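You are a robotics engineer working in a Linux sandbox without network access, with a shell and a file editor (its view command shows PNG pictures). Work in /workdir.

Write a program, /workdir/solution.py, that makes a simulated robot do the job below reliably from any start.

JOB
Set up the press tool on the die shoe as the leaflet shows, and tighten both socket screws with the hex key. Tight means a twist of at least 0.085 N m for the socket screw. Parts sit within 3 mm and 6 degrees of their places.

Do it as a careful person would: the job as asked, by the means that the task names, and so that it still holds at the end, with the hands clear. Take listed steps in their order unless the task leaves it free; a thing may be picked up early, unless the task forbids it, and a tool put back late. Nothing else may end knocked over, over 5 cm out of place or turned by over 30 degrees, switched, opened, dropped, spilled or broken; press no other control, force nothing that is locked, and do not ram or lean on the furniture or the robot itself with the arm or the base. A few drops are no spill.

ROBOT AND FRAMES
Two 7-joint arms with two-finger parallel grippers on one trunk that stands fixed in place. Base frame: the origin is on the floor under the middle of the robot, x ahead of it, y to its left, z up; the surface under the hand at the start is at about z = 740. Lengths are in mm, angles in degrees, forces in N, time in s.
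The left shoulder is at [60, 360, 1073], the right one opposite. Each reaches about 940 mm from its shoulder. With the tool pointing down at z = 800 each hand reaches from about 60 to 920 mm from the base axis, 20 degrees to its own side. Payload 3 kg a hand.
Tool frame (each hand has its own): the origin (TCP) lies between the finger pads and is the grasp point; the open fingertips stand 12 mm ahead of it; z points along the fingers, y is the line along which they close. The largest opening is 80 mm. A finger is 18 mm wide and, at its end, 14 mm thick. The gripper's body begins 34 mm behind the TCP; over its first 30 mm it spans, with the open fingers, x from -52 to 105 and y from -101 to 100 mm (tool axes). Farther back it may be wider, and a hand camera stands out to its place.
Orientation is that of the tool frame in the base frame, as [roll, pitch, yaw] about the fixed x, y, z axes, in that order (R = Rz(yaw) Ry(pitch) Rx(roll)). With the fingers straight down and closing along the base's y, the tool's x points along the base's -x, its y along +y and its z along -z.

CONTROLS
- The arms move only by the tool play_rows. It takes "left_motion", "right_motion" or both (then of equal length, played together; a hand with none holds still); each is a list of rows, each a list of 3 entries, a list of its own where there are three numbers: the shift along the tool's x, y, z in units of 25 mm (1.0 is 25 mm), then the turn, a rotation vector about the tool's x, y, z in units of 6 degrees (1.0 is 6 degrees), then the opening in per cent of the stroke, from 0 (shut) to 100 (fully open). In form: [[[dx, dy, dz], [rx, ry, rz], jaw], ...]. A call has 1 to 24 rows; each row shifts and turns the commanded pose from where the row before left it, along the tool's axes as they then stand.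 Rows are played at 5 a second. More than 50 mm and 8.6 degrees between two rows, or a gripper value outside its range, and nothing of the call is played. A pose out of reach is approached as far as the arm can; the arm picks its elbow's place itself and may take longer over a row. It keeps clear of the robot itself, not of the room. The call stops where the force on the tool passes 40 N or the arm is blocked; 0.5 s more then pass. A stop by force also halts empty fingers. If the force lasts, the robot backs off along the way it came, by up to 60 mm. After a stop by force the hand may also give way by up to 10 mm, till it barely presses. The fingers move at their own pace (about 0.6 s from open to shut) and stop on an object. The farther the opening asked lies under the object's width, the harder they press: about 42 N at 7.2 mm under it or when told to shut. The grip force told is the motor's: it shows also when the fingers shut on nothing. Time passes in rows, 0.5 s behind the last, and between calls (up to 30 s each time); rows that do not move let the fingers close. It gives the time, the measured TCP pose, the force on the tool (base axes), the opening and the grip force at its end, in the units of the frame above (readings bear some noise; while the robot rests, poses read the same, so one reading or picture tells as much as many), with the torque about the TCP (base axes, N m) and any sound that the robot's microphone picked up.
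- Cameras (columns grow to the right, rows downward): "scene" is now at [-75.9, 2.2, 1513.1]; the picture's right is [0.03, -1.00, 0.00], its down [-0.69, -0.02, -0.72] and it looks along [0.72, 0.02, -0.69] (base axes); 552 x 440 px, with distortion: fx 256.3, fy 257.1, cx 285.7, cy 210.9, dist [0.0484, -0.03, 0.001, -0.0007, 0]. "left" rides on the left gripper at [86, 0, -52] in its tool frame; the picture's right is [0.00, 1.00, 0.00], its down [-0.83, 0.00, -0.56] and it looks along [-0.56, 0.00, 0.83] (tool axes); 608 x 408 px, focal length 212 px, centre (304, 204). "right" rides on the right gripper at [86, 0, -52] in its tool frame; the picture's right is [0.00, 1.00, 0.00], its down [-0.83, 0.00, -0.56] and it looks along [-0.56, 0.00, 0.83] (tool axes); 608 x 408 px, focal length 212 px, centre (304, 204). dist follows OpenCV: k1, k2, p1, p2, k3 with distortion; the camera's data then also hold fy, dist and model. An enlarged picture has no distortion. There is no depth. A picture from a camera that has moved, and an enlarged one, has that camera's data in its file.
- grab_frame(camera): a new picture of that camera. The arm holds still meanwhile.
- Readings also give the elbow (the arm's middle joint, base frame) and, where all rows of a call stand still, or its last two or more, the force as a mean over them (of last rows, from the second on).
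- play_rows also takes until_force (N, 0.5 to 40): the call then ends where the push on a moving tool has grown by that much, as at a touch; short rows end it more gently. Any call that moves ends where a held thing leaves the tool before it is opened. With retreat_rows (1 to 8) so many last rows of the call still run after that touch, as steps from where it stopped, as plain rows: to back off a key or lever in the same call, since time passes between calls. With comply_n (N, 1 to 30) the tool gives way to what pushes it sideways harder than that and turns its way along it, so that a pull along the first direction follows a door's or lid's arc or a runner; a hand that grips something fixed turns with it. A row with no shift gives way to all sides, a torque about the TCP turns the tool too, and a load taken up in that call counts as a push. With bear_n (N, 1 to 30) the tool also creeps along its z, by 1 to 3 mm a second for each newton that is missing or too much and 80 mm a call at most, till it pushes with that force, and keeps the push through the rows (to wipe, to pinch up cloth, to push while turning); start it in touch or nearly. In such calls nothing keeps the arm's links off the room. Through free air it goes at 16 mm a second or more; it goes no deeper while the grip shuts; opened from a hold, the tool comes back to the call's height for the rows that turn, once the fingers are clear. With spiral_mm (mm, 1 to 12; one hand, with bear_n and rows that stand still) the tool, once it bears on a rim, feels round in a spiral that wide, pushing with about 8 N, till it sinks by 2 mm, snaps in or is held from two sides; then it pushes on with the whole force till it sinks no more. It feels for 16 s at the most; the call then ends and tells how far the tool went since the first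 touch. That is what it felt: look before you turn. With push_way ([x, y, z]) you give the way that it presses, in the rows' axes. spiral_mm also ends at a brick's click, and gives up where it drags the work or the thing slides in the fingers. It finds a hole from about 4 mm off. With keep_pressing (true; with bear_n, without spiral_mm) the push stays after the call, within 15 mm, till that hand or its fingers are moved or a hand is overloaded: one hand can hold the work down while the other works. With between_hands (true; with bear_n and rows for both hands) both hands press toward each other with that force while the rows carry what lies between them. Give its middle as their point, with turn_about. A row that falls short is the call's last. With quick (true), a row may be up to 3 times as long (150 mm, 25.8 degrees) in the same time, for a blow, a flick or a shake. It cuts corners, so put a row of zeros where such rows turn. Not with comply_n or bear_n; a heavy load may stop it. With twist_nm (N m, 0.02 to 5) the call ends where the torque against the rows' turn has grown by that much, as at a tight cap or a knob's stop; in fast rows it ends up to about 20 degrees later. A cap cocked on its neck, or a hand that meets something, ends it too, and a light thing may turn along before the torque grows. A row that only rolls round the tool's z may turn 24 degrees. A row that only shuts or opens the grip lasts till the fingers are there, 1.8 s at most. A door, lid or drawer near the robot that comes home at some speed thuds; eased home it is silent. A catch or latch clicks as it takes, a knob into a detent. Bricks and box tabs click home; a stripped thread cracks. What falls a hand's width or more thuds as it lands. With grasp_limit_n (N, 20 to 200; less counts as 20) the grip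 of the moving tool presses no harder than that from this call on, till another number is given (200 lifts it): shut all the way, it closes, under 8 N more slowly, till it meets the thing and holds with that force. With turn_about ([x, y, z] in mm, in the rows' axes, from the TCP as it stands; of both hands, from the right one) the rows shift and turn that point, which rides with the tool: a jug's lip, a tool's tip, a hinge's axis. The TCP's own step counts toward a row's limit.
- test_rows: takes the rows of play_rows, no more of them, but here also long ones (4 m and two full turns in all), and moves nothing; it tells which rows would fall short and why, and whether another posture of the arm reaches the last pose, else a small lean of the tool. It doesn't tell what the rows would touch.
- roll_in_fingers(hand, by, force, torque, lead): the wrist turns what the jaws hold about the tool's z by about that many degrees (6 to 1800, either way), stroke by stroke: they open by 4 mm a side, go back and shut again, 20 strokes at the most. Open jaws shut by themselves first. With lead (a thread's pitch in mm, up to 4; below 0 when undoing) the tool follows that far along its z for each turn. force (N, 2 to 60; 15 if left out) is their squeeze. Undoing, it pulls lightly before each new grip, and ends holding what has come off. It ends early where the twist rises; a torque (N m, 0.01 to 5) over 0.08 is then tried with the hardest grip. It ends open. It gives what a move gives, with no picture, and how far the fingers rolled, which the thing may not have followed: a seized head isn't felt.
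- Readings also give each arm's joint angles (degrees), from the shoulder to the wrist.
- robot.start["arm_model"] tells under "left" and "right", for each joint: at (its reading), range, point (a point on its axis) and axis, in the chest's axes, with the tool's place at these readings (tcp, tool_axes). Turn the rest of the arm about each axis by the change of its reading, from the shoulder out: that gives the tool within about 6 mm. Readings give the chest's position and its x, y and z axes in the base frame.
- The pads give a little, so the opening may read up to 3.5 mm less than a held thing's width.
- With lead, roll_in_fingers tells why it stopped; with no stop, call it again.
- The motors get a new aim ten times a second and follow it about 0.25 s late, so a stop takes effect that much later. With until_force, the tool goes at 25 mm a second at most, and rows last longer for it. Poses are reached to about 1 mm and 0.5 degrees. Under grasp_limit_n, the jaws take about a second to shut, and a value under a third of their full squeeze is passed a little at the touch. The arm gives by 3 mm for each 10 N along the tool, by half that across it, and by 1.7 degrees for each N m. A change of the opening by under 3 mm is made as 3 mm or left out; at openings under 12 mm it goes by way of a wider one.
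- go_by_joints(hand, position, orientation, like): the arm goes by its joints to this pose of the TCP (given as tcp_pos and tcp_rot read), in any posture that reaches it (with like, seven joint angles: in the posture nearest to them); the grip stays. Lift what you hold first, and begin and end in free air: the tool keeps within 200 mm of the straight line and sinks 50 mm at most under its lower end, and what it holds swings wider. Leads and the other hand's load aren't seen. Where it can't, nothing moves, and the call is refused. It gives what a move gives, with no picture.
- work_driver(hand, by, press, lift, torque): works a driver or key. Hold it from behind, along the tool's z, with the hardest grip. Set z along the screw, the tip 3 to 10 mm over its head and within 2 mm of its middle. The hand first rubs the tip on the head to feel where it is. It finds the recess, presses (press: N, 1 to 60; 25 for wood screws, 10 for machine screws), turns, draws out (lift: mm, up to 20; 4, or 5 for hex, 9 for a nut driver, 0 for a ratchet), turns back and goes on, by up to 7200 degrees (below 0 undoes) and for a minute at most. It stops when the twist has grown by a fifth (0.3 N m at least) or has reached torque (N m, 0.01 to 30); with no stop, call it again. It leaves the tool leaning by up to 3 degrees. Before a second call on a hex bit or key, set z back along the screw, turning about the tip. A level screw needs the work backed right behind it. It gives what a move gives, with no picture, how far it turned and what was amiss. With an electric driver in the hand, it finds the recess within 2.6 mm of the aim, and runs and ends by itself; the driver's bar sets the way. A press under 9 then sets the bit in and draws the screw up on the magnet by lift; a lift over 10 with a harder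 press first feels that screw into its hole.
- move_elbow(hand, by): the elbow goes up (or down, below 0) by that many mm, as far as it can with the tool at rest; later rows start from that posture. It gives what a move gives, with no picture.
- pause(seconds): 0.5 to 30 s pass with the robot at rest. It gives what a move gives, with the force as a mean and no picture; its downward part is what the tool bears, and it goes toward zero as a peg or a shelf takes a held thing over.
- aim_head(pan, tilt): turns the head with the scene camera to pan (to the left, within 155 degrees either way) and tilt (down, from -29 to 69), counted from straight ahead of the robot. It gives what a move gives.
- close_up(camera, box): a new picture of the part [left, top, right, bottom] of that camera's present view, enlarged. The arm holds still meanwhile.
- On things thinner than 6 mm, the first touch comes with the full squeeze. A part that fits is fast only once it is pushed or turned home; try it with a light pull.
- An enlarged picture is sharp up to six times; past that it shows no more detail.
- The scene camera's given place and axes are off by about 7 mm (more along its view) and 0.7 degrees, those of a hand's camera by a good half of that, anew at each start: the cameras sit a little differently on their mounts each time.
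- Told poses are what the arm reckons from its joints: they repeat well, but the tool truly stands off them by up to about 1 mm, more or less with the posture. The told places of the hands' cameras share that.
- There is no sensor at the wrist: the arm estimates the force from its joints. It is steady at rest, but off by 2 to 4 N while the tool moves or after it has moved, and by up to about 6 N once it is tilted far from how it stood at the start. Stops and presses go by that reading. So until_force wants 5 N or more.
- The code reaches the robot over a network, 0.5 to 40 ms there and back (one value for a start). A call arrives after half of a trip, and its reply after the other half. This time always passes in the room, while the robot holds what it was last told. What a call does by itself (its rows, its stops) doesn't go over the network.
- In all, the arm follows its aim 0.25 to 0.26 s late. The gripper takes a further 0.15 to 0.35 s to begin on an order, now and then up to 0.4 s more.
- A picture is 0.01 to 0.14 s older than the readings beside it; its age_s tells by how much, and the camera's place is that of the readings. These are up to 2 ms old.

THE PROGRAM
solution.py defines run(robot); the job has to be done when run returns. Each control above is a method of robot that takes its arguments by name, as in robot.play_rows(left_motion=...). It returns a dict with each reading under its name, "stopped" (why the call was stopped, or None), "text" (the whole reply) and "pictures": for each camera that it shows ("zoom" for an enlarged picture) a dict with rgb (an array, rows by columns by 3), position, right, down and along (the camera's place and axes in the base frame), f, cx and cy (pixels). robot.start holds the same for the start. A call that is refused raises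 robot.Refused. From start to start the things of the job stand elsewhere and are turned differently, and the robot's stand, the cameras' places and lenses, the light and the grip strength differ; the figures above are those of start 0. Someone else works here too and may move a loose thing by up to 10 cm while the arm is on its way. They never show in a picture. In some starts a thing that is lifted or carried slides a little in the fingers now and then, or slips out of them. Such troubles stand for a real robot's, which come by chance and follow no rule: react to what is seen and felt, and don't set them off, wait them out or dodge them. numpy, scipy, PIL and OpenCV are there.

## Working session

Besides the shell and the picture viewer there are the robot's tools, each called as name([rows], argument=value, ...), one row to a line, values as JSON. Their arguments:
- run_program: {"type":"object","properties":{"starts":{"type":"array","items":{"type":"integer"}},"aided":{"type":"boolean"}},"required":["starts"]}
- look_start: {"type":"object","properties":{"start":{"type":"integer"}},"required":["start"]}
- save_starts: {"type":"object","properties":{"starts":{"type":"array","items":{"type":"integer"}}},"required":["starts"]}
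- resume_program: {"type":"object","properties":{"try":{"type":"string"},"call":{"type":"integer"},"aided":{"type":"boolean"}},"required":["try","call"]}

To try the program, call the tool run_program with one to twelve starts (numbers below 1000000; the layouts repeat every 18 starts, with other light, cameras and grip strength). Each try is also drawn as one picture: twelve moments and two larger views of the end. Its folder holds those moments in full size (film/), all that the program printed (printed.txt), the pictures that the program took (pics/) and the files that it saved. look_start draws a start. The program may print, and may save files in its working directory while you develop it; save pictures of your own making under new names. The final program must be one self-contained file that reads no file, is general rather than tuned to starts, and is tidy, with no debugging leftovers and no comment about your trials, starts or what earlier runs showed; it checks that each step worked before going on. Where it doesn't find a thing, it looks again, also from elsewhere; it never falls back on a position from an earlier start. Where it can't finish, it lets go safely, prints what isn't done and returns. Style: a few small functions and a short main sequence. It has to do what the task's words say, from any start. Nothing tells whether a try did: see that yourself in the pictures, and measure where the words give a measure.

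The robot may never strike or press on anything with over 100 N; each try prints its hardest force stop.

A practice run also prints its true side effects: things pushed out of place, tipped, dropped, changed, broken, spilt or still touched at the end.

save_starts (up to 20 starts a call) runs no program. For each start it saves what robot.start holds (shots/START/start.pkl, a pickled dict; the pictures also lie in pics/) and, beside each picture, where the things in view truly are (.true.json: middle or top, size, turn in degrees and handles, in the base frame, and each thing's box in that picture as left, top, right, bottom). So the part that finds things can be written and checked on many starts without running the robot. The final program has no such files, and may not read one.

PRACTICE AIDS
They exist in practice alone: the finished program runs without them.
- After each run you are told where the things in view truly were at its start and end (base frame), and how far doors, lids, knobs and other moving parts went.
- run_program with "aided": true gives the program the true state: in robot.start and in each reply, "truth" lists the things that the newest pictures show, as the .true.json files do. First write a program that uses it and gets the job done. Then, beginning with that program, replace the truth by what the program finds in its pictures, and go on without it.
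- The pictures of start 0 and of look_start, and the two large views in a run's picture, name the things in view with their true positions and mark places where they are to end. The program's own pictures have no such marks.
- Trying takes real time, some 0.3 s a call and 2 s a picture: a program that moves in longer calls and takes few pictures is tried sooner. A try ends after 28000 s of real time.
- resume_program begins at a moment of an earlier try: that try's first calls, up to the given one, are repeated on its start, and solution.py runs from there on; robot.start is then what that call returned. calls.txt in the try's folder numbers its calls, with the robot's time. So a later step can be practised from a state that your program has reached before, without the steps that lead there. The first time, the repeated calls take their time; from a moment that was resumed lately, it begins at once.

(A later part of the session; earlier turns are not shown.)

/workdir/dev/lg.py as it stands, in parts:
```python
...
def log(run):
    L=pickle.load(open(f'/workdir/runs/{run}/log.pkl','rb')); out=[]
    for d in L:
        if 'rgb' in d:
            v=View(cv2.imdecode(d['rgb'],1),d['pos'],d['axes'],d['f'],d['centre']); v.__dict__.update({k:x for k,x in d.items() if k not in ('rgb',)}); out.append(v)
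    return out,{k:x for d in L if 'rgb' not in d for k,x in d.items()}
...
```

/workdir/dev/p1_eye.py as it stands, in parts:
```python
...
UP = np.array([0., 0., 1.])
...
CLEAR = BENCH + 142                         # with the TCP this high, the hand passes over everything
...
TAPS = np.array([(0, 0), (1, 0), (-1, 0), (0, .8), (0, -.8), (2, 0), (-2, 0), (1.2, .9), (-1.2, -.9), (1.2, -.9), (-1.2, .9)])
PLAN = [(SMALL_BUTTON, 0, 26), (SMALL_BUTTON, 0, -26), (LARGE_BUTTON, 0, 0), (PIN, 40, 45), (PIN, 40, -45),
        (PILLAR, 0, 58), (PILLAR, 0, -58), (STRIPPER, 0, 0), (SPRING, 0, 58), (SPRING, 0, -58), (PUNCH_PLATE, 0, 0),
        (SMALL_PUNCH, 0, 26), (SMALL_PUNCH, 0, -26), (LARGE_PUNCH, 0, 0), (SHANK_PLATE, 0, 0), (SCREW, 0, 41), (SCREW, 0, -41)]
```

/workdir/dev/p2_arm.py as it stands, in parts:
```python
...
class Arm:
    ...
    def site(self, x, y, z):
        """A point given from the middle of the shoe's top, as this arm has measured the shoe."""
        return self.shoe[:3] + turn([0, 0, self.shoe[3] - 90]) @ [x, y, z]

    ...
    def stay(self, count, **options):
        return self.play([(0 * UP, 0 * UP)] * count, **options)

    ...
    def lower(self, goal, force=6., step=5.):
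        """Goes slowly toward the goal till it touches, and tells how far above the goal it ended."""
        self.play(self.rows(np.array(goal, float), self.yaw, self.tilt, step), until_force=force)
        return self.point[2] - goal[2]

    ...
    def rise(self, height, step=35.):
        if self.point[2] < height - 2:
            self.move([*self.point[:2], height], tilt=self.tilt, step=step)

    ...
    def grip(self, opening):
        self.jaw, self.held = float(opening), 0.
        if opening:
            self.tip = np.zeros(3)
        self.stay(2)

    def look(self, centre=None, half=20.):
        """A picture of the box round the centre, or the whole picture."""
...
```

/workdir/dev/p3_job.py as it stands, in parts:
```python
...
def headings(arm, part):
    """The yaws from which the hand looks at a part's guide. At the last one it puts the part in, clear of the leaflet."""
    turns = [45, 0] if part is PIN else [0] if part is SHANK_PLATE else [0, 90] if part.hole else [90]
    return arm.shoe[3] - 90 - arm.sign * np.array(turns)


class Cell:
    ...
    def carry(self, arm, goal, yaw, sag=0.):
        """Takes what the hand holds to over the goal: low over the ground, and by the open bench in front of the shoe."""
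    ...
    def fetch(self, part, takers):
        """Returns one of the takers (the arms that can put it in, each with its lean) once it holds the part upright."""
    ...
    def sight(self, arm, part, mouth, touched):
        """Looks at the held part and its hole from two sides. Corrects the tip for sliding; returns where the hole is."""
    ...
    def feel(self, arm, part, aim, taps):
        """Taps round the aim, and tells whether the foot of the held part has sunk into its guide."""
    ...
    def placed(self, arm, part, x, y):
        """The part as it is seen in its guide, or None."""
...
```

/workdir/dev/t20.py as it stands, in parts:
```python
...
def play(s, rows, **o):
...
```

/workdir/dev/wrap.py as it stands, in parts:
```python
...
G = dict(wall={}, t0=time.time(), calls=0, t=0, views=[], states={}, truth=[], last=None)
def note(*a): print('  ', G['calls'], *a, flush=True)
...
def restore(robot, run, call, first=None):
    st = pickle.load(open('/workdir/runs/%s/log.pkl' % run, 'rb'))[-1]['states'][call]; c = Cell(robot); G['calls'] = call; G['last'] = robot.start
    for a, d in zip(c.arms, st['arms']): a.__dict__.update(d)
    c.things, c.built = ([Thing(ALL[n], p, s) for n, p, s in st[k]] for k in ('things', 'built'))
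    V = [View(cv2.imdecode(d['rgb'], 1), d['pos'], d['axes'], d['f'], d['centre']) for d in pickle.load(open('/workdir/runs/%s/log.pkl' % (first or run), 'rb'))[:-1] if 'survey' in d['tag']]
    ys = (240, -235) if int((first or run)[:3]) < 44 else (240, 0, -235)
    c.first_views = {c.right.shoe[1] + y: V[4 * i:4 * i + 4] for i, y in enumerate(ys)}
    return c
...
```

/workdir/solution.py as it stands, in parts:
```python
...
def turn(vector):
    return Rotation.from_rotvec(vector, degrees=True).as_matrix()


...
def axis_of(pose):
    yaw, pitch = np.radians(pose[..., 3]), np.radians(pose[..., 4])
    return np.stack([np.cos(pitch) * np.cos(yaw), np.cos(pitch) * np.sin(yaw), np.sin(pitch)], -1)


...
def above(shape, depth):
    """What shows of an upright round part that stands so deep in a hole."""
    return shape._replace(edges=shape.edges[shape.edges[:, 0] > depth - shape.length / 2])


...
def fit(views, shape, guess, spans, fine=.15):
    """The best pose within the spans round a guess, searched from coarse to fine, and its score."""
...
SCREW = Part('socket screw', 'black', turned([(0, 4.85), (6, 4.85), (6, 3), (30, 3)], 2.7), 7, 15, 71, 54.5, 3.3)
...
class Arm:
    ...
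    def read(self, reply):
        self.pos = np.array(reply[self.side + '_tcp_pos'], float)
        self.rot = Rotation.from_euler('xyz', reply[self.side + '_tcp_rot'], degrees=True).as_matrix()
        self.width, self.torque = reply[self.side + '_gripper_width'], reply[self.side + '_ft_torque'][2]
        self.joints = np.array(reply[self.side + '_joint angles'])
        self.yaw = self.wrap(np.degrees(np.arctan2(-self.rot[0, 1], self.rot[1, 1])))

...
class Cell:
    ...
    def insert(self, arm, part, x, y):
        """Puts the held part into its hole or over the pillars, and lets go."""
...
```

```bash
cd /workdir; cat dev/wrap.py; cat dev/mk.sh; cat dev/t0.py; cat dev/lf.sh; cat dev/ed.py; cat /tmp/s2.py
```

```text
# ==== dev wrapper
import pickle, contextlib, sys, time, traceback
np.set_printoptions(precision=2, suppress=True, linewidth=200)
G = dict(wall={}, t0=time.time(), calls=0, t=0, views=[], states={}, truth=[], last=None)
def note(*a): print('  ', G['calls'], *a, flush=True)
class Spy:
    def __init__(s, r): s.r = r; s.start = r.start; s.Refused = r.Refused
    def __getattr__(s, k):
        def f(**kw):
            t0 = time.time(); rep = getattr(s.r, k)(**kw); G['wall'][k] = G['wall'].get(k, 0) + time.time() - t0; G['calls'] += 1; G['t'] = rep.get('t', G['t']); G['last'] = rep
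            if k == 'close_up': G['truth'] = rep.get('truth', [])
            if rep.get('stopped') and not {'until_force', 'twist_nm'} & set(kw) or 'spiral_mm' in kw: note('STOP', str(rep['stopped'])[:150], rep['text'].split('head pan')[1].split('\n', 1)[1:] if 'spiral_mm' in kw else '')
            for side in 'left', 'right':
                q = rep.get(side + '_joint angles')
                if q and int(q[0] / 45) != G.get(side, 0): G[side] = int(q[0] / 45); note('q', side, q, rep[side + '_tcp_pos'])
            if 'out of reach' in rep.get('text', ''): note('SHORT', rep['text'].split('out of reach')[1][:150].split('\n')[0])
            return rep
        return f
_look = Arm.look
def look(s, *a):
    v = _look(s, *a); tag = sys._getframe(1).f_code.co_name
    G['views'].append(dict(rgb=cv2.imencode('.jpg', v.rgb, [1, 97, cv2.IMWRITE_JPEG_SAMPLING_FACTOR, cv2.IMWRITE_JPEG_SAMPLING_FACTOR_444])[1], pos=v.pos, axes=v.axes, f=v.f, centre=v.centre,
        tag='%d %s' % (G['calls'], tag), tp=s.pos, tR=s.rot, truth=G['truth'], tip=s.tip, side=s.side))
    if s.held and G['truth']:
        t = min(G['truth'], key=lambda t: np.linalg.norm(t['centre'] - s.pos)); note('TRUE in hand', t['name'], (s.rot.T @ (t['centre'] - s.pos)).round(1), t['tilt'], 'w', s.width)
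    return v
Arm.look = look
ALL = {p.name: p for p in list(globals().values())[::-1] if isinstance(p, Part)}
def snap(c):
    G['states'][G['calls']] = dict(arms=[{k: v for k, v in a.__dict__.items() if k != 'robot'} for a in c.arms],
        things=[(t.part.name, t.pose, t.score) for t in c.things], built=[(t.part.name, t.pose, t.score) for t in c.built])
def restore(robot, run, call, first=None):
    st = pickle.load(open('/workdir/runs/%s/log.pkl' % run, 'rb'))[-1]['states'][call]; c = Cell(robot); G['calls'] = call; G['last'] = robot.start
    for a, d in zip(c.arms, st['arms']): a.__dict__.update(d)
    c.things, c.built = ([Thing(ALL[n], p, s) for n, p, s in st[k]] for k in ('things', 'built'))
    V = [View(cv2.imdecode(d['rgb'], 1), d['pos'], d['axes'], d['f'], d['centre']) for d in pickle.load(open('/workdir/runs/%s/log.pkl' % (first or run), 'rb'))[:-1] if 'survey' in d['tag']]
    ys = (240, -235) if int((first or run)[:3]) < 44 else (240, 0, -235)
    c.first_views = {c.right.shoe[1] + y: V[4 * i:4 * i + 4] for i, y in enumerate(ys)}
    return c
def step(f):
    def g(c, *a):
        snap(c); print('==', G['calls'], 't', G['t'], a and (a[0].name, *a[1:]), flush=True); return f(c, *a)
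    return g
Cell.install, Cell.tighten = step(Cell.install), step(Cell.tighten)
job = run
def run(robot):
    with open('log.txt', 'w') as f, contextlib.redirect_stdout(f):
        try: job(Spy(robot))
        except Exception: traceback.print_exc(file=f)
        finally: print('END', G['calls'], G['t'], {k: int(v) for k, v in G['wall'].items()}, int(time.time() - G['t0'])); pickle.dump(G['views'] + [dict(states=G['states'])], open('log.pkl', 'wb'))
    print(''.join(l for l in open('log.txt') if l[0] not in ' =')[:1500], end='')
#!/bin/bash
# mk.sh [test snippet]: builds the logging version
cd /workdir; cat dev/p1_eye.py dev/p2_arm.py dev/p3_job.py dev/wrap.py $1 > solution.py; python3 -c "import solution"
# ==== drop harness
import zlib
D = dict(left=0, n=None, rng=None, cap=10**9, name='')
_take, _play, _survey = Cell.take, Arm.play, Cell.survey
def take(c, arm, thing, grasps):
    _take(c, arm, thing, grasps)
    if D['left'] and D['n'] is None and not thing.lying: D['n'] = int(D['rng'].integers(3, 48))
def play(s, rows, **o):
    if G['calls'] > D['cap']: D['cap'] = 10**9; raise Failure('HARNESS cap')
    if s.held and D['n'] is not None and not o:
        if len(rows) > D['n']:
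            k, D['n'] = D['n'], None; D['left'] -= 1
            rows = (rows + [(0 * UP, 0 * UP)] * 3)[:k + 3]
            rows = [[list(np.divide(a, 25)), list(np.divide(b, 6)), 0 if i < k else min(100, (s.held + 12) / .8)] for i, (a, b) in enumerate(rows)][-24:]
            s.read(s.robot.play_rows(**{s.side + '_motion': rows})); note('DROP', s.point)
            s.held, s.tip = 0., np.zeros(3); raise Trouble('HARNESS drop')
        D['n'] -= len(rows)
    if not s.held: D['n'] = None
    return _play(s, rows, **o)
def survey(c, centre, fallen=None):
    n = len(G['views']); r = _survey(c, centre, fallen)
    if fallen: note('TRUTH', {(*t['centre'], t['yaw'], t['tilt']) for v in G['views'][n:] for t in v['truth'] if t['name'] == fallen.name})
    return r
Cell.take, Arm.play, Cell.survey = take, play, survey
def steps(c, drops, last=17):
    D['rng'] = np.random.default_rng(zlib.crc32(c.right.shoe.tobytes()) + SEED)
    for step in PLAN[len(c.built):last]:
        D['left'] = drops(step[0]); D['cap'] = G['calls'] + 70 + 220 * D['left']
        try: c.install(*step)
        except (Failure, Trouble) as e:
            print('FAILED', step[0].name, e); D['cap'] = 10**9; c.let_go(); c.lost = None
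            if step[0] in (PILLAR, SPRING, PUNCH_PLATE, SHANK_PLATE, SCREW): raise
            c.built.append(Thing(step[0], np.array([0, 0, 0, 0, 90.]), 0))
SEED = 0
#!/bin/bash
# lf.sh RUN from to: condensed log between call numbers
grep -v -E "^ +[0-9]+ (q |TRUE in|cal |shoe |hole|in hand|unw|end |stroke|head|press|grasps${X})" /workdir/runs/$1/log.txt | sed -e 's/\.0\b//g' -e 's/  */ /g' -e 's/\(\.[0-9]\)[0-9]*/\1/g' -e 's/approached as far as the arm can: //' | cut -c1-${W:-190} | awk -v a=$2 -v b=$3 '{n=($1=="==")?$2:$1; if (n ~ /^[0-9]+$/) c=n+0; if (c>=a && c<=b) print}'
def sub(path, a, b):
    s = open(path).read(); assert s.count(a) == 1, (path, a[:60], s.count(a)); open(path, 'w').write(s.replace(a, b))
def between(path, a, b, new):
    s = open(path).read(); i = s.index(a); j = s.index(b, i); open(path, 'w').write(s[:i] + new + s[j:])
P1, P2, P3 = 'dev/p1_eye.py', 'dev/p2_arm.py', 'dev/p3_job.py'
import sys,re,glob; sys.path.insert(0,'/workdir'); sys.path.insert(0,'/workdir/dev')
import solution as S, lg, numpy as np
for f in sorted(glob.glob('runs/0[234]*/log.txt')):
    if f<'runs/028': continue
    L=open(f).read()
    if "('socket screw', 0" not in L: continue
    run=f.split('/')[1]; V,ex=lg.log(run); L=L[L.index("('socket screw', 0"):]; L=L.split(' ()\n')[0]
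    for m in re.finditer(r"(\d+) end \[([^\]]*)\] ([-\d.]+)",L):
        c=int(m[1]); pre=[v for v in V if int(v.tag.split()[0])<c][-1]; post=[v for v in V if int(v.tag.split()[0])>c][:2]
        raw=lg.pickle.load(open(f'runs/{run}/log.pkl','rb'))[V.index(pre)] if 0 else None
        R=pre.tR; lean=np.degrees(R[:2,2]); p=re.search(r"placed \[([^\]]*)\] ([-\d.]+)",L[m.end():])
        T=[t for v in post for t in v.truth if t['name']=='socket screw' and t['centre'][2]>800 and np.linalg.norm(t['centre'][:2]-pre.tp[:2])<15]
        h=[t['tilt'] for t in pre.truth if t['name']=='socket screw' and np.linalg.norm(t['centre']-pre.tp)<30]
        print(run[:3],run[9:],c,'lean',lean.round(1),'held',h,'end',np.array(m[2].split(),float).round(1),m[3],'placed',p and np.array(p[1].split(),float)[:3].round(1),p and p[2],T and (T[0]['centre'][2],T[0]['tilt']))
```

```bash
cd /workdir; python3 /tmp/s2.py; W=170 dev/lf.sh 048_start107 610 720; grep -n "TRUE in\|in hand\|hole\| end \|tap" runs/048_start107/log.txt | awk '$2>=610 && $2<=660' | cut -c1-170
```

```text
039 2 807 lean [-0.1  0. ] held [] end [  0.2   0.1 -17.2] -0.1 placed [-1.1 -1.4 -1.1] 0.37 []
039 2 832 lean [ 0.2 -0.1] held [0] end [  0.4  -0.1 -17.7] -0.6 placed [ 0.2 -1.5 -1.7] 0.38 (836.0, 0)
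039 7 551 lean [-0.  -0.3] held [] end [ -0.    0.6 -16.8] 0.8 placed [ 0.6  0.1 -1.7] 0.53 []
039 7 575 lean [ 0.2 -0.3] held [0] end [  0.   -0.8 -16.5] 1.3 placed [ 0.5 -0.  -1.3] 0.52 (836.0, 0)
043 17 1459 lean [4.2 3.2] held [7] end [  0.   -0.2 -16. ] 1.3 placed [-1.5 -2.2 -1.3] 0.09 (830.0, 5)
043 17 1511 lean [4.4 3.1] held [7] end [ 0.9  1.8 -5.7] 11.8 placed [-0.5  0.2 -0. ] 0.16 []
043 17 1622 lean [4.4 3.1] held [7] end [  0.   -0.4 -16.6] 0.4 placed [-1.3 -0.9 -0.3] 0.07 (830.0, 4)
044 17 1218 lean [-0.1  0.2] held [0] end [  0.8   0.3 -17.3] 0.3 placed [ 0.3  0.6 -1.6] 0.51 (836.0, 0)
046 19 1708 lean [-0.   0.2] held [] end [  0.7   0.6 -18.4] -0.3 placed [ 1.   1.  -1.3] 0.46 []
046 22 1778 lean [0.  0.1] held [0] end [ -0.2  -0.2 -18.6] -1.1 placed [ 0.5  0.5 -2.1] 0.50 (836.0, 0)
046 22 1925 lean [-0.4  0.2] held [1] end [  1.   -0.2 -16.4] 0.9 placed [4.  0.7 0.4] 0.30 (838.0, 15)
048 107 631 lean [4. 3.] held [] end [ -0.   -0.3 -16. ] 1.4 placed [ 1.1 -3.4 -5. ] 0.21 []
048 107 698 lean [4.2 3. ] held [11] end [ 0.6  0.2 -5.6] 11.9 placed [-2.6 -3.4 -0.7] 0.39 (843.0, 84)
048 107 780 lean [0.3 0.1] held [1] end [-1.  -0.8 -9. ] 8.5 placed [-2.4 -4.7  5.8] 0.15 (838.0, 15)
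048 108 1211 lean [-0.2  0.1] held [] end [  0.4  -0.7 -16.7] 2.0 placed [-0.9 -0.7 -0.6] 0.38 []
048 108 1238 lean [-0.4  0. ] held [1] end [ -0.3   0.8 -16. ] 0.5 placed [-1.   0.6 -1.4] 0.40 (836.0, 0)
048 110 554 lean [-0.3  0.1] held [] end [  0.2   0.7 -15.7] 1.7 placed [ 4.2 -1.8 -0.5] 0.28 []
048 110 648 lean [-0.3 -0.3] held [1] end [ -0.8   0.1 -13.8] 3.7 placed [-3.3 -2.  17.5] 0.34 (854.0, 0)
048 111 561 lean [ 0.1 -0.3] held [0] end [  0.4  -0.4 -17.3] 0.8 placed [ 0.3  0.2 -1.7] 0.43 (836.0, 0)
048 111 650 lean [-0.1  0.1] held [2] end [  0.2   0.2 -17.8] -0.3 placed [ 0.   0.4 -1.2] 0.41 (836.0, 0)
 610 placed [-0.3 0.3 -0.3 0.0 -0.0] 0.5
== 610 t 1020.8 ('socket screw', 0, 41)
 617 inspect [ 739.4 -262.2 764.8 0. 90. ] [('gauge pin', [738.7, -261.4, 760.9, 0, 90], 0.2), ('socket screw', [738.8, -262.6, 765.7, 0, 90], 0.4)]
 617 grasp right [ 738.8 -262.5 785.6] 145 23.7
 619 short 0.2
 620 carry [[739, -262], [665, -187], [645, 1], [638, 112], [738, 112]] [32, 35, 35, 35, 27, 19, 11, 9, 9, 9, 9, 9, 9, 9, 9, 35, 35, 28, 50, 50, 66, 66, 66, 66, 66, 66, 5
 630 tap [0. 0.] [-0.1 -0.3 -9.5]
 637 placed [ 1.0 -3.4 -5.0 0. 0. ] 0.2
 645 survey [717.7 109.7 791. ] [([739, -207, 765, 0, 90], 0.4)] 2
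 645 TRUTH {(739, -208, 766, -90, 0)}
 651 inspect [ 739.1 -207.2 764.9 0. 90. ] [('gauge pin', [739.3, -207.2, 762.1, 0, 90], 0.2), ('socket screw', [739.2, -207, 765.2, 0, 90], 0.4)]
 651 grasp right [ 739.1 -206.9 785.2] 90 23.7
 653 short -0
 654 carry [[740, -208], [658, -71], [661, -17], [638, 112], [738, 112]] [9, 9, 9, 9, 9, 9, 9, 9, 9, 9, 9, 35, 38, 38, 38, 50, 50, 50, 50, 50, 50, 50, 50, 64, 86, 108, 96
 664 tap [0. 0.] [ 0.6 0.4 -2.5]
 672 tap [0. 0.] [ 0.1 0.8 -0.6]
 675 tap [1. 0.] [-0.6 -0.7 -1.0]
 678 tap [-1. 0.] [ 0.9 0.2 -1.0]
 681 tap [0. 0.8] [-0.5 -0.1 -3.1 ]
 684 tap [ 0. -0.8] [ 1.0 0.0 -4.0]
 687 tap [2. 0.] [-0.0 -1.8 -4.4]
 690 tap [-2. 0.] [ 0.4 1.7 -4.6]
 693 tap [1.2 0.9] [-0.7 -1.4 -4.8]
 696 tap [-1.2 -0.9] [ 0.4 1.2 -5.2]
 705 placed [-2.6 -3.3 -0.6 0. 0. ] 0.3
 713 survey [717.7 105.6 791. ] [([743, 119, 842, 194, 10], 0.3)] 2
 713 TRUTH {(743, 119, 843, 124, 84)}
 719 inspect [743.1 118.8 842.0 194.3 9.6] [('socket screw', [743.8, 119.2, 842.8, 192.3, 5.2], 0.3)]
 719 grasp left [754.4 119.4 851.5] 177.2 19.9
303:   625 TRUE in hand shank plate [  1.1 -40.9  40.6] 1 w 8.8
305:   627 TRUE in hand shank plate [41.2  0.5 40.3] 1 w 8.8
306:   627 in hand [ 0.    0.34 35.13] [-0.    0.   35.13] [ 0. 90.] 0.42
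307:   627 hole [ 0.11  0.57 -0.06] 0.50
308:   630 tap [0. 0.] [-0.13 -0.39 -9.53]
309:   631 end [ -0.01  -0.29 -16.04] 1.4
324:   659 TRUE in hand socket screw [ 0.5  0.9 19.1] 6 w 9.1
```

```bash
cd /workdir; grep -n "^==" runs/048_start110/log.txt | tail -3; grep -c stroke runs/044_start17/log.txt; tail -3 runs/044_start17/log.txt | cut -c1-200
cat > dev/t22.py <<'EOF'
# ==== screw engagement experiment
def tr(arm, tag):
    arm.look(arm.point + 10 * UP, 30.)
    note(tag, [(t['centre'], t['tilt']) for t in G['truth'] if t['name'] == 'socket screw' and t['centre'][2] > 800], 'F', G['last'][arm.side + '_contact_force'])
def circle_rows(r, n=6):
    pts = [np.zeros(3)] + [r * np.array([np.cos(a), np.sin(a), 0]) for a in np.arange(n + 1) * 2 * np.pi / n] + [np.zeros(3)]
    return [(b - a, 0 * UP) for a, b in zip(pts, pts[1:])]
def job(robot):
    run, call = ('048_start107', 610) if abs(robot.start['t'] - 1020.8) < 1 else ('048_start110', 532)
    c = restore(robot, run, call)
    part, x, y = PLAN[15]
    arm = c.fetch(part, {c.right: 0})
    mouth = arm.site(x, y, part.mouth)
    c.carry(arm, mouth, headings(arm, part)[0])
    aim = c.sight(arm, part, mouth, False)
    for h, f in (6, 10), (-4, 5): arm.lower(aim + [-7, 0, h], f, 3)
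    note('ref', arm.point - aim)
    arm.rise(aim[2] + 9, 5)
    c.feel(arm, part, aim, TAPS)
    for off in [(0, 0), (1.2, 0), (0, 0), (-1.2, 0), (0, 1.2), (0, -1.2), (1, 1), (-1, -1), (1, -1), (-1, 1)]:
        up = arm.lower(aim + [*off, -8], 10, 3); arm.lower(aim + [*off, -12], 8, 3)
        arm.lower(aim + [*off, -22], 5, 3)
        p0 = arm.point - aim
        arm.stay(4, bear_n=4); p1 = arm.point - aim
        arm.play(circle_rows(1.5), bear_n=4); arm.stay(2, bear_n=4)
        note('off', off, 'up %.1f' % up, p0, p1, arm.point - aim, arm.width); tr(arm, 'true')
    arm.grip(arm.width + 12); arm.rise(CLEAR + 20)
    c.placed(arm, part, x, y); tr(arm, 'final')
EOF
dev/mk.sh dev/t22.py
```

```text
232:== 467 t 762.4 ('large punch', 0, 0)
257:== 506 t 820.1 ('shank plate', 0, 0)
269:== 532 t 855.9 ('socket screw', 0, 41)
24
   1491 placed [ 1.77 -0.41 -0.57  1.12  0.49] 0.40
FINAL True
END 1494 3049.6 {'play_rows': 3278, 'close_up': 218, 'go_by_joints': 1} 3885
```

resume_program(try="048_start110", call=532, aided=true)

```text
start 110: the program ran to its end; ended at 903 s after 31 calls; force stops 0; side effects: pt screw1 is still touched; picture: runs/049_start110/film.png
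truly, at the start (base frame, mm): large die button middle [597.0, -157.0, 778.0], turned -66.0 degrees; large punch middle [661.0, -258.0, 771.0], turned -90.0 degrees; small die button middle [702.0, -276.0, 778.0], turned -172.0 degrees; small punch middle [661.0, -148.0, 771.0], turned -90.0 degrees; small die button middle [589.0, -236.0, 778.0], turned 174.0 degrees; small punch middle [661.0, -203.0, 771.0], turned -90.0 degrees; guide pillar middle [817.0, -203.0, 800.0], turned -90.0 degrees; gauge pin middle [583.0, -313.0, 764.0], turned -90.0 degrees; die spring middle [697.0, -157.0, 781.0], turned -97.0 degrees; guide pillar middle [817.0, -258.0, 800.0], turned -90.0 degrees; gauge pin middle [661.0, -313.0, 764.0], turned -90.0 degrees; die spring middle [702.0, -229.0, 781.0], turned 21.0 degrees; stripper plate middle [703.0, 260.0, 764.0], turned -90.0 degrees; punch plate middle [618.0, 260.0, 767.0], turned -90.0 degrees; shank plate middle [788.0, 260.0, 778.0], turned -90.0 degrees; socket screw middle [739.0, -258.0, 766.0], turned -90.0 degrees
truly, at the end (base frame, mm): large die button middle [738.0, 20.0, 766.0], turned -67.0 degrees; large punch middle [738.0, 21.0, 806.0], turned -91.0 degrees; small die button middle [738.0, -5.0, 766.0], turned 173.0 degrees; small punch middle [738.0, 47.0, 806.0], turned -90.0 degrees; small punch middle [738.0, -5.0, 806.0], turned -91.0 degrees; guide pillar middle [738.0, -37.0, 800.0], turned -89.0 degrees; gauge pin middle [778.0, 65.0, 773.0], turned -90.0 degrees; die spring middle [737.0, -37.0, 798.0], turned -121.0 degrees; guide pillar middle [738.0, 79.0, 800.0], turned -91.0 degrees; gauge pin middle [778.0, -25.0, 773.0], turned -179.0 degrees; die spring middle [738.0, 79.0, 798.0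], turned 22.0 degrees; stripper plate middle [738.0, 21.0, 781.0], turned -90.0 degrees; punch plate middle [738.0, 21.0, 818.0], turned -91.0 degrees; shank plate middle [739.0, 21.0, 848.0], turned -90.0 degrees; socket screw middle [739.0, -258.0, 766.0], turned -90.0 degrees; socket screw middle [739.0, 62.0, 836.0], turned -113.0 degrees
Traceback (most recent call last):
KeyError: 'right_contact_force'
END 563 903.1 {'play_rows': 68, 'close_up': 2} 721
```

```bash
cd /workdir; tail -22 runs/049_start110/log.txt | cut -c1-170 | grep -v "^   *File\|^    [a-z~^]"; sed -i "s/, 'F', G\['last'\]\[arm.side + '_contact_force'\])/)/" dev/t22.py; dev/mk.sh dev/t22.py
```

```text
   543 carry [[737.0, -312.0], [662.0, -229.0], [638.0, -31.0], [637.0, 61.0], [737.0, 61.0]] [22, 25, 25, 25, 17, 9, 9, 9, 9, 9, 9, 9, 9, 9, 9, 35, 35, 27, 40, 40, 40, 5
   545 q right [69.1, 55.1, -44.5, 87.7, 44.2, 55.8, -25.8] [637.5, 35.1, 831.5]
   548 TRUE in hand shank plate [ -2.7 -39.6  41.7] 0 w 9.0
   550 TRUE in hand shank plate [39.7 -1.8 41.7] 0 w 9.0
   550 in hand [ 0.   -0.04 35.13] [-0.   -0.   35.13] [ 0. 90.] 0.56
   550 hole [ 0.79 -0.24  0.21] 0.66
   552 ref [-6.74  0.35 -1.23]
   556 tap [0. 0.] [ 0.16 -0.06 -9.43]
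   562 off (0, 0) up -0.1 [  0.46   0.05 -17.43] [  0.72   0.25 -17.43] [  0.98   0.61 -19.43] 8.4
   563 TRUE in hand shank plate [40.5 -0.5  6.8] 0 w 8.4
Traceback (most recent call last):
KeyError: 'right_contact_force'
END 563 903.1 {'play_rows': 68, 'close_up': 2} 721
```

resume_program(try="048_start110", call=532, aided=true)

```text
start 110: the program ran to its end; ended at 982 s after 102 calls; force stops 0; side effects: none; picture: runs/050_start110/film.png
truly, at the start (base frame, mm): large die button middle [597.0, -157.0, 778.0], turned -66.0 degrees; large punch middle [661.0, -258.0, 771.0], turned -90.0 degrees; small die button middle [702.0, -276.0, 778.0], turned -172.0 degrees; small punch middle [661.0, -148.0, 771.0], turned -90.0 degrees; small die button middle [589.0, -236.0, 778.0], turned 174.0 degrees; small punch middle [661.0, -203.0, 771.0], turned -90.0 degrees; guide pillar middle [817.0, -203.0, 800.0], turned -90.0 degrees; gauge pin middle [583.0, -313.0, 764.0], turned -90.0 degrees; die spring middle [697.0, -157.0, 781.0], turned -97.0 degrees; guide pillar middle [817.0, -258.0, 800.0], turned -90.0 degrees; gauge pin middle [661.0, -313.0, 764.0], turned -90.0 degrees; die spring middle [702.0, -229.0, 781.0], turned 21.0 degrees; stripper plate middle [703.0, 260.0, 764.0], turned -90.0 degrees; punch plate middle [618.0, 260.0, 767.0], turned -90.0 degrees; shank plate middle [788.0, 260.0, 778.0], turned -90.0 degrees; socket screw middle [739.0, -258.0, 766.0], turned -90.0 degrees
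truly, at the end (base frame, mm): large punch middle [738.0, 20.0, 806.0], turned -89.0 degrees; guide pillar middle [738.0, -38.0, 800.0], turned -89.0 degrees; die spring middle [738.0, -38.0, 798.0], turned -121.0 degrees; guide pillar middle [738.0, 78.0, 800.0], turned -95.0 degrees; die spring middle [738.0, 78.0, 798.0], turned 22.0 degrees; stripper plate middle [738.0, 20.0, 780.0], turned -90.0 degrees; punch plate middle [738.0, 20.0, 818.0], turned -90.0 degrees; shank plate middle [738.0, 20.0, 848.0], turned -90.0 degrees; socket screw middle [739.0, -258.0, 766.0], turned -90.0 degrees; socket screw middle [738.0, 61.0, 836.0], turned -129.0 degrees; spindle bush middle [588.0, 530.0, 756.0], turned -90.0 degrees; wing nut middle [643.0, 495.0, 762.0], turned -90.0 degrees; press tool leaflet middle [989.0, -17.0, 873.0], turned -91.0 degrees; latch bar middle [596.0, 680.0, 764.0], turned -90.0 degrees; three-pin cam middle [778.0, 496.0, 762.0], turned -90.0 degrees; t-handle hex key middle [817.0, -313.0, 796.0], turned 0.0 degrees
END 634 982.2 {'play_rows': 574, 'close_up': 9} 584
```

```bash
cd /workdir; grep -v "TRUE in\| q " runs/050_start110/log.txt | tail -28 | cut -c1-170
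```

```text
   544 carry [[738.0, -312.0], [662.0, -229.0], [638.0, -31.0], [637.0, 61.0], [737.0, 61.0]] [22, 25, 25, 25, 17, 9, 9, 9, 9, 9, 9, 9, 9, 9, 9, 35, 35, 27, 40, 40, 40, 5
   551 in hand [ 0.    0.22 34.95] [-0.    0.   34.95] [ 0. 90.] 0.61
   551 hole [ 1.07 -0.26  0.08] 0.57
   553 ref [-6.92 -0.09 -0.63]
   557 tap [0. 0.] [ 0.54  0.51 -8.83]
   563 off (0, 0) up 0.2 [ -0.12  -0.19 -16.83] [  0.04  -0.09 -16.83] [ -0.04   0.83 -19.13] 9.0
   564 true [([738.0, 62.0, 836.0], 0)]
   570 off (1.2, 0) up -2.2 [  1.32   0.33 -16.83] [  1.32   0.43 -16.83] [  1.     0.51 -18.93] 9.0
   571 true [([739.0, 62.0, 836.0], 0)]
   577 off (0, 0) up -2.8 [ -0.48   0.31 -19.03] [ -0.48   0.41 -19.03] [ -0.68   0.35 -19.13] 9.0
   578 true [([738.0, 61.0, 836.0], 0)]
   584 off (-1.2, 0) up -1.4 [ -1.38   0.45 -19.13] [ -1.38   0.45 -19.13] [ -1.28   0.61 -19.13] 9.0
   585 true [([737.0, 61.0, 836.0], 0)]
   591 off (0, 1.2) up -3.0 [ -0.6    0.94 -18.93] [ -0.6    0.94 -19.03] [ -0.54   1.21 -19.03] 8.7
   592 true [([738.0, 62.0, 836.0], 0)]
   598 off (0, -1.2) up -1.7 [  0.47  -0.59 -17.13] [  0.27  -1.49 -17.13] [  0.58  -1.63 -17.13] 8.7
   599 true [([739.0, 59.0, 838.0], 2)]
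   605 off (1, 1) up -2.1 [  0.98   1.67 -17.13] [  0.98   1.67 -17.23] [  1.61   1.53 -17.23] 8.7
   606 true [([740.0, 62.0, 838.0], 0)]
   612 off (-1, -1) up -3.0 [ -0.88  -1.37 -17.33] [ -1.06  -1.31 -17.33] [ -1.12  -0.71 -19.33] 8.7
   613 true [([737.0, 60.0, 836.0], 0)]
   619 off (1, -1) up -1.4 [  0.96  -0.41 -17.33] [  1.06  -0.41 -17.33] [  1.26  -0.91 -17.33] 8.7
   620 true [([740.0, 60.0, 838.0], 1)]
   626 off (-1, 1) up -1.8 [ -1.1    1.13 -17.33] [ -0.94   1.13 -17.33] [ -0.96   0.07 -19.43] 8.4
   627 true [([738.0, 61.0, 836.0], 0)]
   633 placed [-0.39 -0.57 -2.22  0.    0.  ] 0.45
   634 final [([738.0, 61.0, 836.0], 0)]
END 634 982.2 {'play_rows': 574, 'close_up': 9} 584
```

```bash
cd /workdir; cat dev/lg.py | head -20; cat > /tmp/p.py <<'EOF'
import sys,glob; sys.path.insert(0,'/workdir'); sys.path.insert(0,'/workdir/dev')
import solution as S, lg, numpy as np
from solution import *
for f in sorted(glob.glob('runs/0[345]*/log.txt')):
    if f<'runs/039': continue
    L=open(f).read(); run=f.split('/')[1]
    if "socket screw" not in L and run[:3]!='050': continue
    V,ex=lg.log(run)
    P=[v for v in V if v.tag.endswith('placed')]
    st=ex['states'] if isinstance(ex,dict) else ex[-1]['states']
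    if not st: continue
    steps=[(int(l.split()[1]),l) for l in L.split('\n') if l.startswith('==')]
    for a,b in zip(P[::2],P[1::2]):
        c=int(a.tag.split()[0]); l=[l for n,l in steps if n<=c][-1]
        if 'socket screw' not in l: continue
        y=-41 if '-41' in l else 41
        shoe=list(st.values())[0]['arms'][0 if a.side=='left' else 1]['shoe']
        site=shoe[:3]+turn([0,0,shoe[3]-90])@[0,y,53+15]
        g=np.r_[site,0,90]
        p1,s1=fit([a,b],above(SCREW.shape,18),g,[6,6,9,0,0])
        p2,s2=fit([a,b],above(SCREW.shape,18),g,[2,2,8,180,18])
        T=[(t['centre'][2],t['tilt']) for t in a.truth+b.truth if t['name']=='socket screw' and np.linalg.norm(t['centre'][:2]-site[:2])<15]
        print(run,c,(p1-g)[:3].round(1),'%.2f'%s1,'|',(p2-g)[[0,1,2,4]].round(1),(p2[:3]+12*axis_of(p2)-site)[:2].round(1),'%.2f'%s2,set(T))
EOF
python3 /tmp/p.py
```

```text
import sys; sys.path.insert(0,'/workdir/dev')
from core import *
def log(run):
    L=pickle.load(open(f'/workdir/runs/{run}/log.pkl','rb')); out=[]
    for d in L:
        if 'rgb' in d:
            v=View(cv2.imdecode(d['rgb'],1),d['pos'],d['axes'],d['f'],d['centre']); v.__dict__.update({k:x for k,x in d.items() if k not in ('rgb',)}); out.append(v)
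    return out,{k:x for d in L if 'rgb' not in d for k,x in d.items()}
def sheet(views,cols=4,w=int(__import__("os").environ.get("W",300)),out='/tmp/m.png'):
    ims=[]
    for i,v in views:
        im=cv2.rotate(v.rgb[:,:,::-1],cv2.ROTATE_180); s=w/max(im.shape[:2]); im=cv2.resize(im,None,fx=s,fy=s,interpolation=cv2.INTER_AREA)
        cv2.putText(im,'%d %s'%(i,v.tag),(2,12),0,.42,(0,255,255),1); ims.append(im)
    h=max(i.shape[0] for i in ims); M=np.zeros((h*((len(ims)+cols-1)//cols),w*cols,3),np.uint8)
    for k,im in enumerate(ims): M[k//cols*h:k//cols*h+im.shape[0],k%cols*w:k%cols*w+im.shape[1]]=im
    cv2.imwrite(out,M)
if __name__=='__main__':
    V,_=log(sys.argv[1])
    if len(sys.argv)==2: print(' | '.join('%d %s'%(i,v.tag) for i,v in enumerate(V)))
    else: sheet([(int(i),V[int(i)]) for i in sys.argv[2:]])Traceback (most recent call last):
  File "/tmp/p.py", line 20, in <module>
    p1,s1=fit([a,b],above(SCREW.shape,18),g,[6,6,9,0,0])
          ~~~^^^^^^^^^^^^^^^^^^^^^^^^^^^^^^^^^^^^^^^^^^^
  File "/workdir/solution.py", line 180, in fit
    scores = score(views, shape, poses, max(step, fine))
  File "/workdir/solution.py", line 165, in score
    field = lookup(view.edges(shrink), (rays * view.f + view.centre) / shrink)
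                   ^^^^^^^^^^
AttributeError: 'View' object has no attribute 'edges'
```

```bash
cd /workdir; sed -i 's/^    for a,b in zip(P\[::2\],P\[1::2\]):/    for a,b in zip(P[::2],P[1::2]):\n        ab=[S.View(v.rgb,v.pos,v.axes,v.f,v.centre) for v in (a,b)]/; s/fit(\[a,b\]/fit(ab/g' /tmp/p.py; time python3 /tmp/p.py
```

```text
039_start2 811 [-1.1 -1.4  0.5] 0.37 | [-1.1 -1.3 -0.4  0.5] [-1.2 -1.4] 0.36 set()
039_start2 836 [ 0.2 -1.5 -0.3] 0.38 | [ 0.2 -1.4 -0.3  0.5] [ 0.3 -1.5] 0.38 {(836.0, 0)}
039_start7 555 [ 0.5  0.1 -0.1] 0.54 | [ 0.6  0.1 -0.2 -0.1] [0.6 0.1] 0.54 set()
039_start7 579 [ 0.5 -0.1  0.3] 0.52 | [ 0.5 -0.1  0.2  0.1] [ 0.5 -0.1] 0.52 {(836.0, 0)}
040_start0 1322 [-2.4  7.6  3.4] 0.09 | [ 2.5  2.7  2.3 23.5] [-0.2  6.6] 0.07 set()
040_start0 1532 [-0.7  0.9  0.2] 0.54 | [-0.7  0.8  0.1 -0.5] [-0.7  0.9] 0.54 set()
043_start17 1383 [-0.1  6.2  1.6] 0.11 | [-3.  -3.  -4.8 22.8] [-6.8 -0.4] 0.14 {(843.0, 83)}
043_start17 1463 [-1.3 -0.4 -6.6] 0.40 | [-0.3 -0.  -6.5 -5.5] [-1.4 -0.4] 0.50 {(830.0, 5)}
043_start17 1516 [-0.7  0.7 -6.4] 0.48 | [-0.7  0.7 -6.5  0.1] [-0.7  0.7] 0.48 set()
043_start17 1626 [-2.6 -0.5 -5.8] 0.42 | [-1.3 -0.1 -5.3 -6. ] [-2.5 -0.4] 0.46 {(830.0, 4)}
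044_start17 1127 [-1.6  2.3  1.6] 0.35 | [-0.1  1.3  1.7  9.1] [-1.7  2.3] 0.49 {(838.0, 9)}
044_start17 1222 [ 0.3  0.6 -0.1] 0.51 | [ 0.2  0.6 -0.1  0.2] [0.2 0.6] 0.51 {(836.0, 0)}
046_start19 1712 [1.  0.9 0.1] 0.46 | [ 1.   1.   0.2 -0.3] [1.  0.9] 0.46 set()
046_start22 1782 [ 0.4  0.5 -0.5] 0.50 | [ 0.5  0.4 -0.6  0.5] [0.5 0.5] 0.51 {(836.0, 0)}
046_start22 1929 [4.2 0.7 1.7] 0.31 | [ 2.3 -0.2  2.1  9.6] [4.1 0.7] 0.40 {(838.0, 15)}
048_start107 635 [-3.6 -4.3  1. ] 0.37 | [-3.1 -3.6  1.  -4. ] [-3.6 -4.3] 0.37 set()
048_start107 703 [-2.6 -3.4  0.8] 0.39 | [-2.6 -3.2  0.9 -0.8] [-2.7 -3.4] 0.37 {(843.0, 84)}
048_start107 784 [-3.  -6.4  1.2] 0.48 | [  0.3   1.9   0.9 -16.6] [1.6 5.1] 0.46 {(838.0, 15)}
048_start108 1216 [-1.  -0.7  0.9] 0.37 | [ 1.4 -0.1  1.2 12.9] [-1.2 -0.7] 0.31 set()
048_start108 1242 [-1.   0.6  0.1] 0.39 | [-1.   0.6  0.1 -0.2] [-1.   0.6] 0.40 {(836.0, 0)}
048_start110 558 [ 4.1 -1.8  1. ] 0.27 | [  1.2  -0.3   0.8 -12.8] [ 3.5 -1.6] 0.39 set()
048_start110 586 [ 3.3 -0.9  1.9] 0.26 | [  0.2   0.4   1.4 -16.7] [ 3.5 -0.8] 0.48 set()
048_start110 653 [ 3.2 -0.3  3.5] 0.13 | [ 1.2 -1.6 -2.9 26.5] [-3.9 -0. ] 0.15 {(854.0, 0)}
048_start110 662 [ 1.7 -1.3  8.3] 0.17 | [  3.8  -2.1  -4.5 -30.3] [-2.  -0.3] 0.15 {(854.0, 0)}
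048_start110 671 [ 1.4 -1.   8. ] 0.17 | [ 0.9 -1.4 -3.6 28.3] [-4.8 -1.2] 0.11 {(854.0, 0)}
048_start111 565 [ 0.3  0.2 -0.2] 0.43 | [ 0.1  0.4 -0.2 -1.9] [0.4 0.1] 0.46 {(836.0, 0)}
048_start111 654 [0.  0.4 0.3] 0.40 | [-0.7  0.2 -0.1 -3.6] [0.  0.3] 0.41 {(836.0, 0)}
real	0m18.199s
user	0m17.095s
sys	0m1.196s
```

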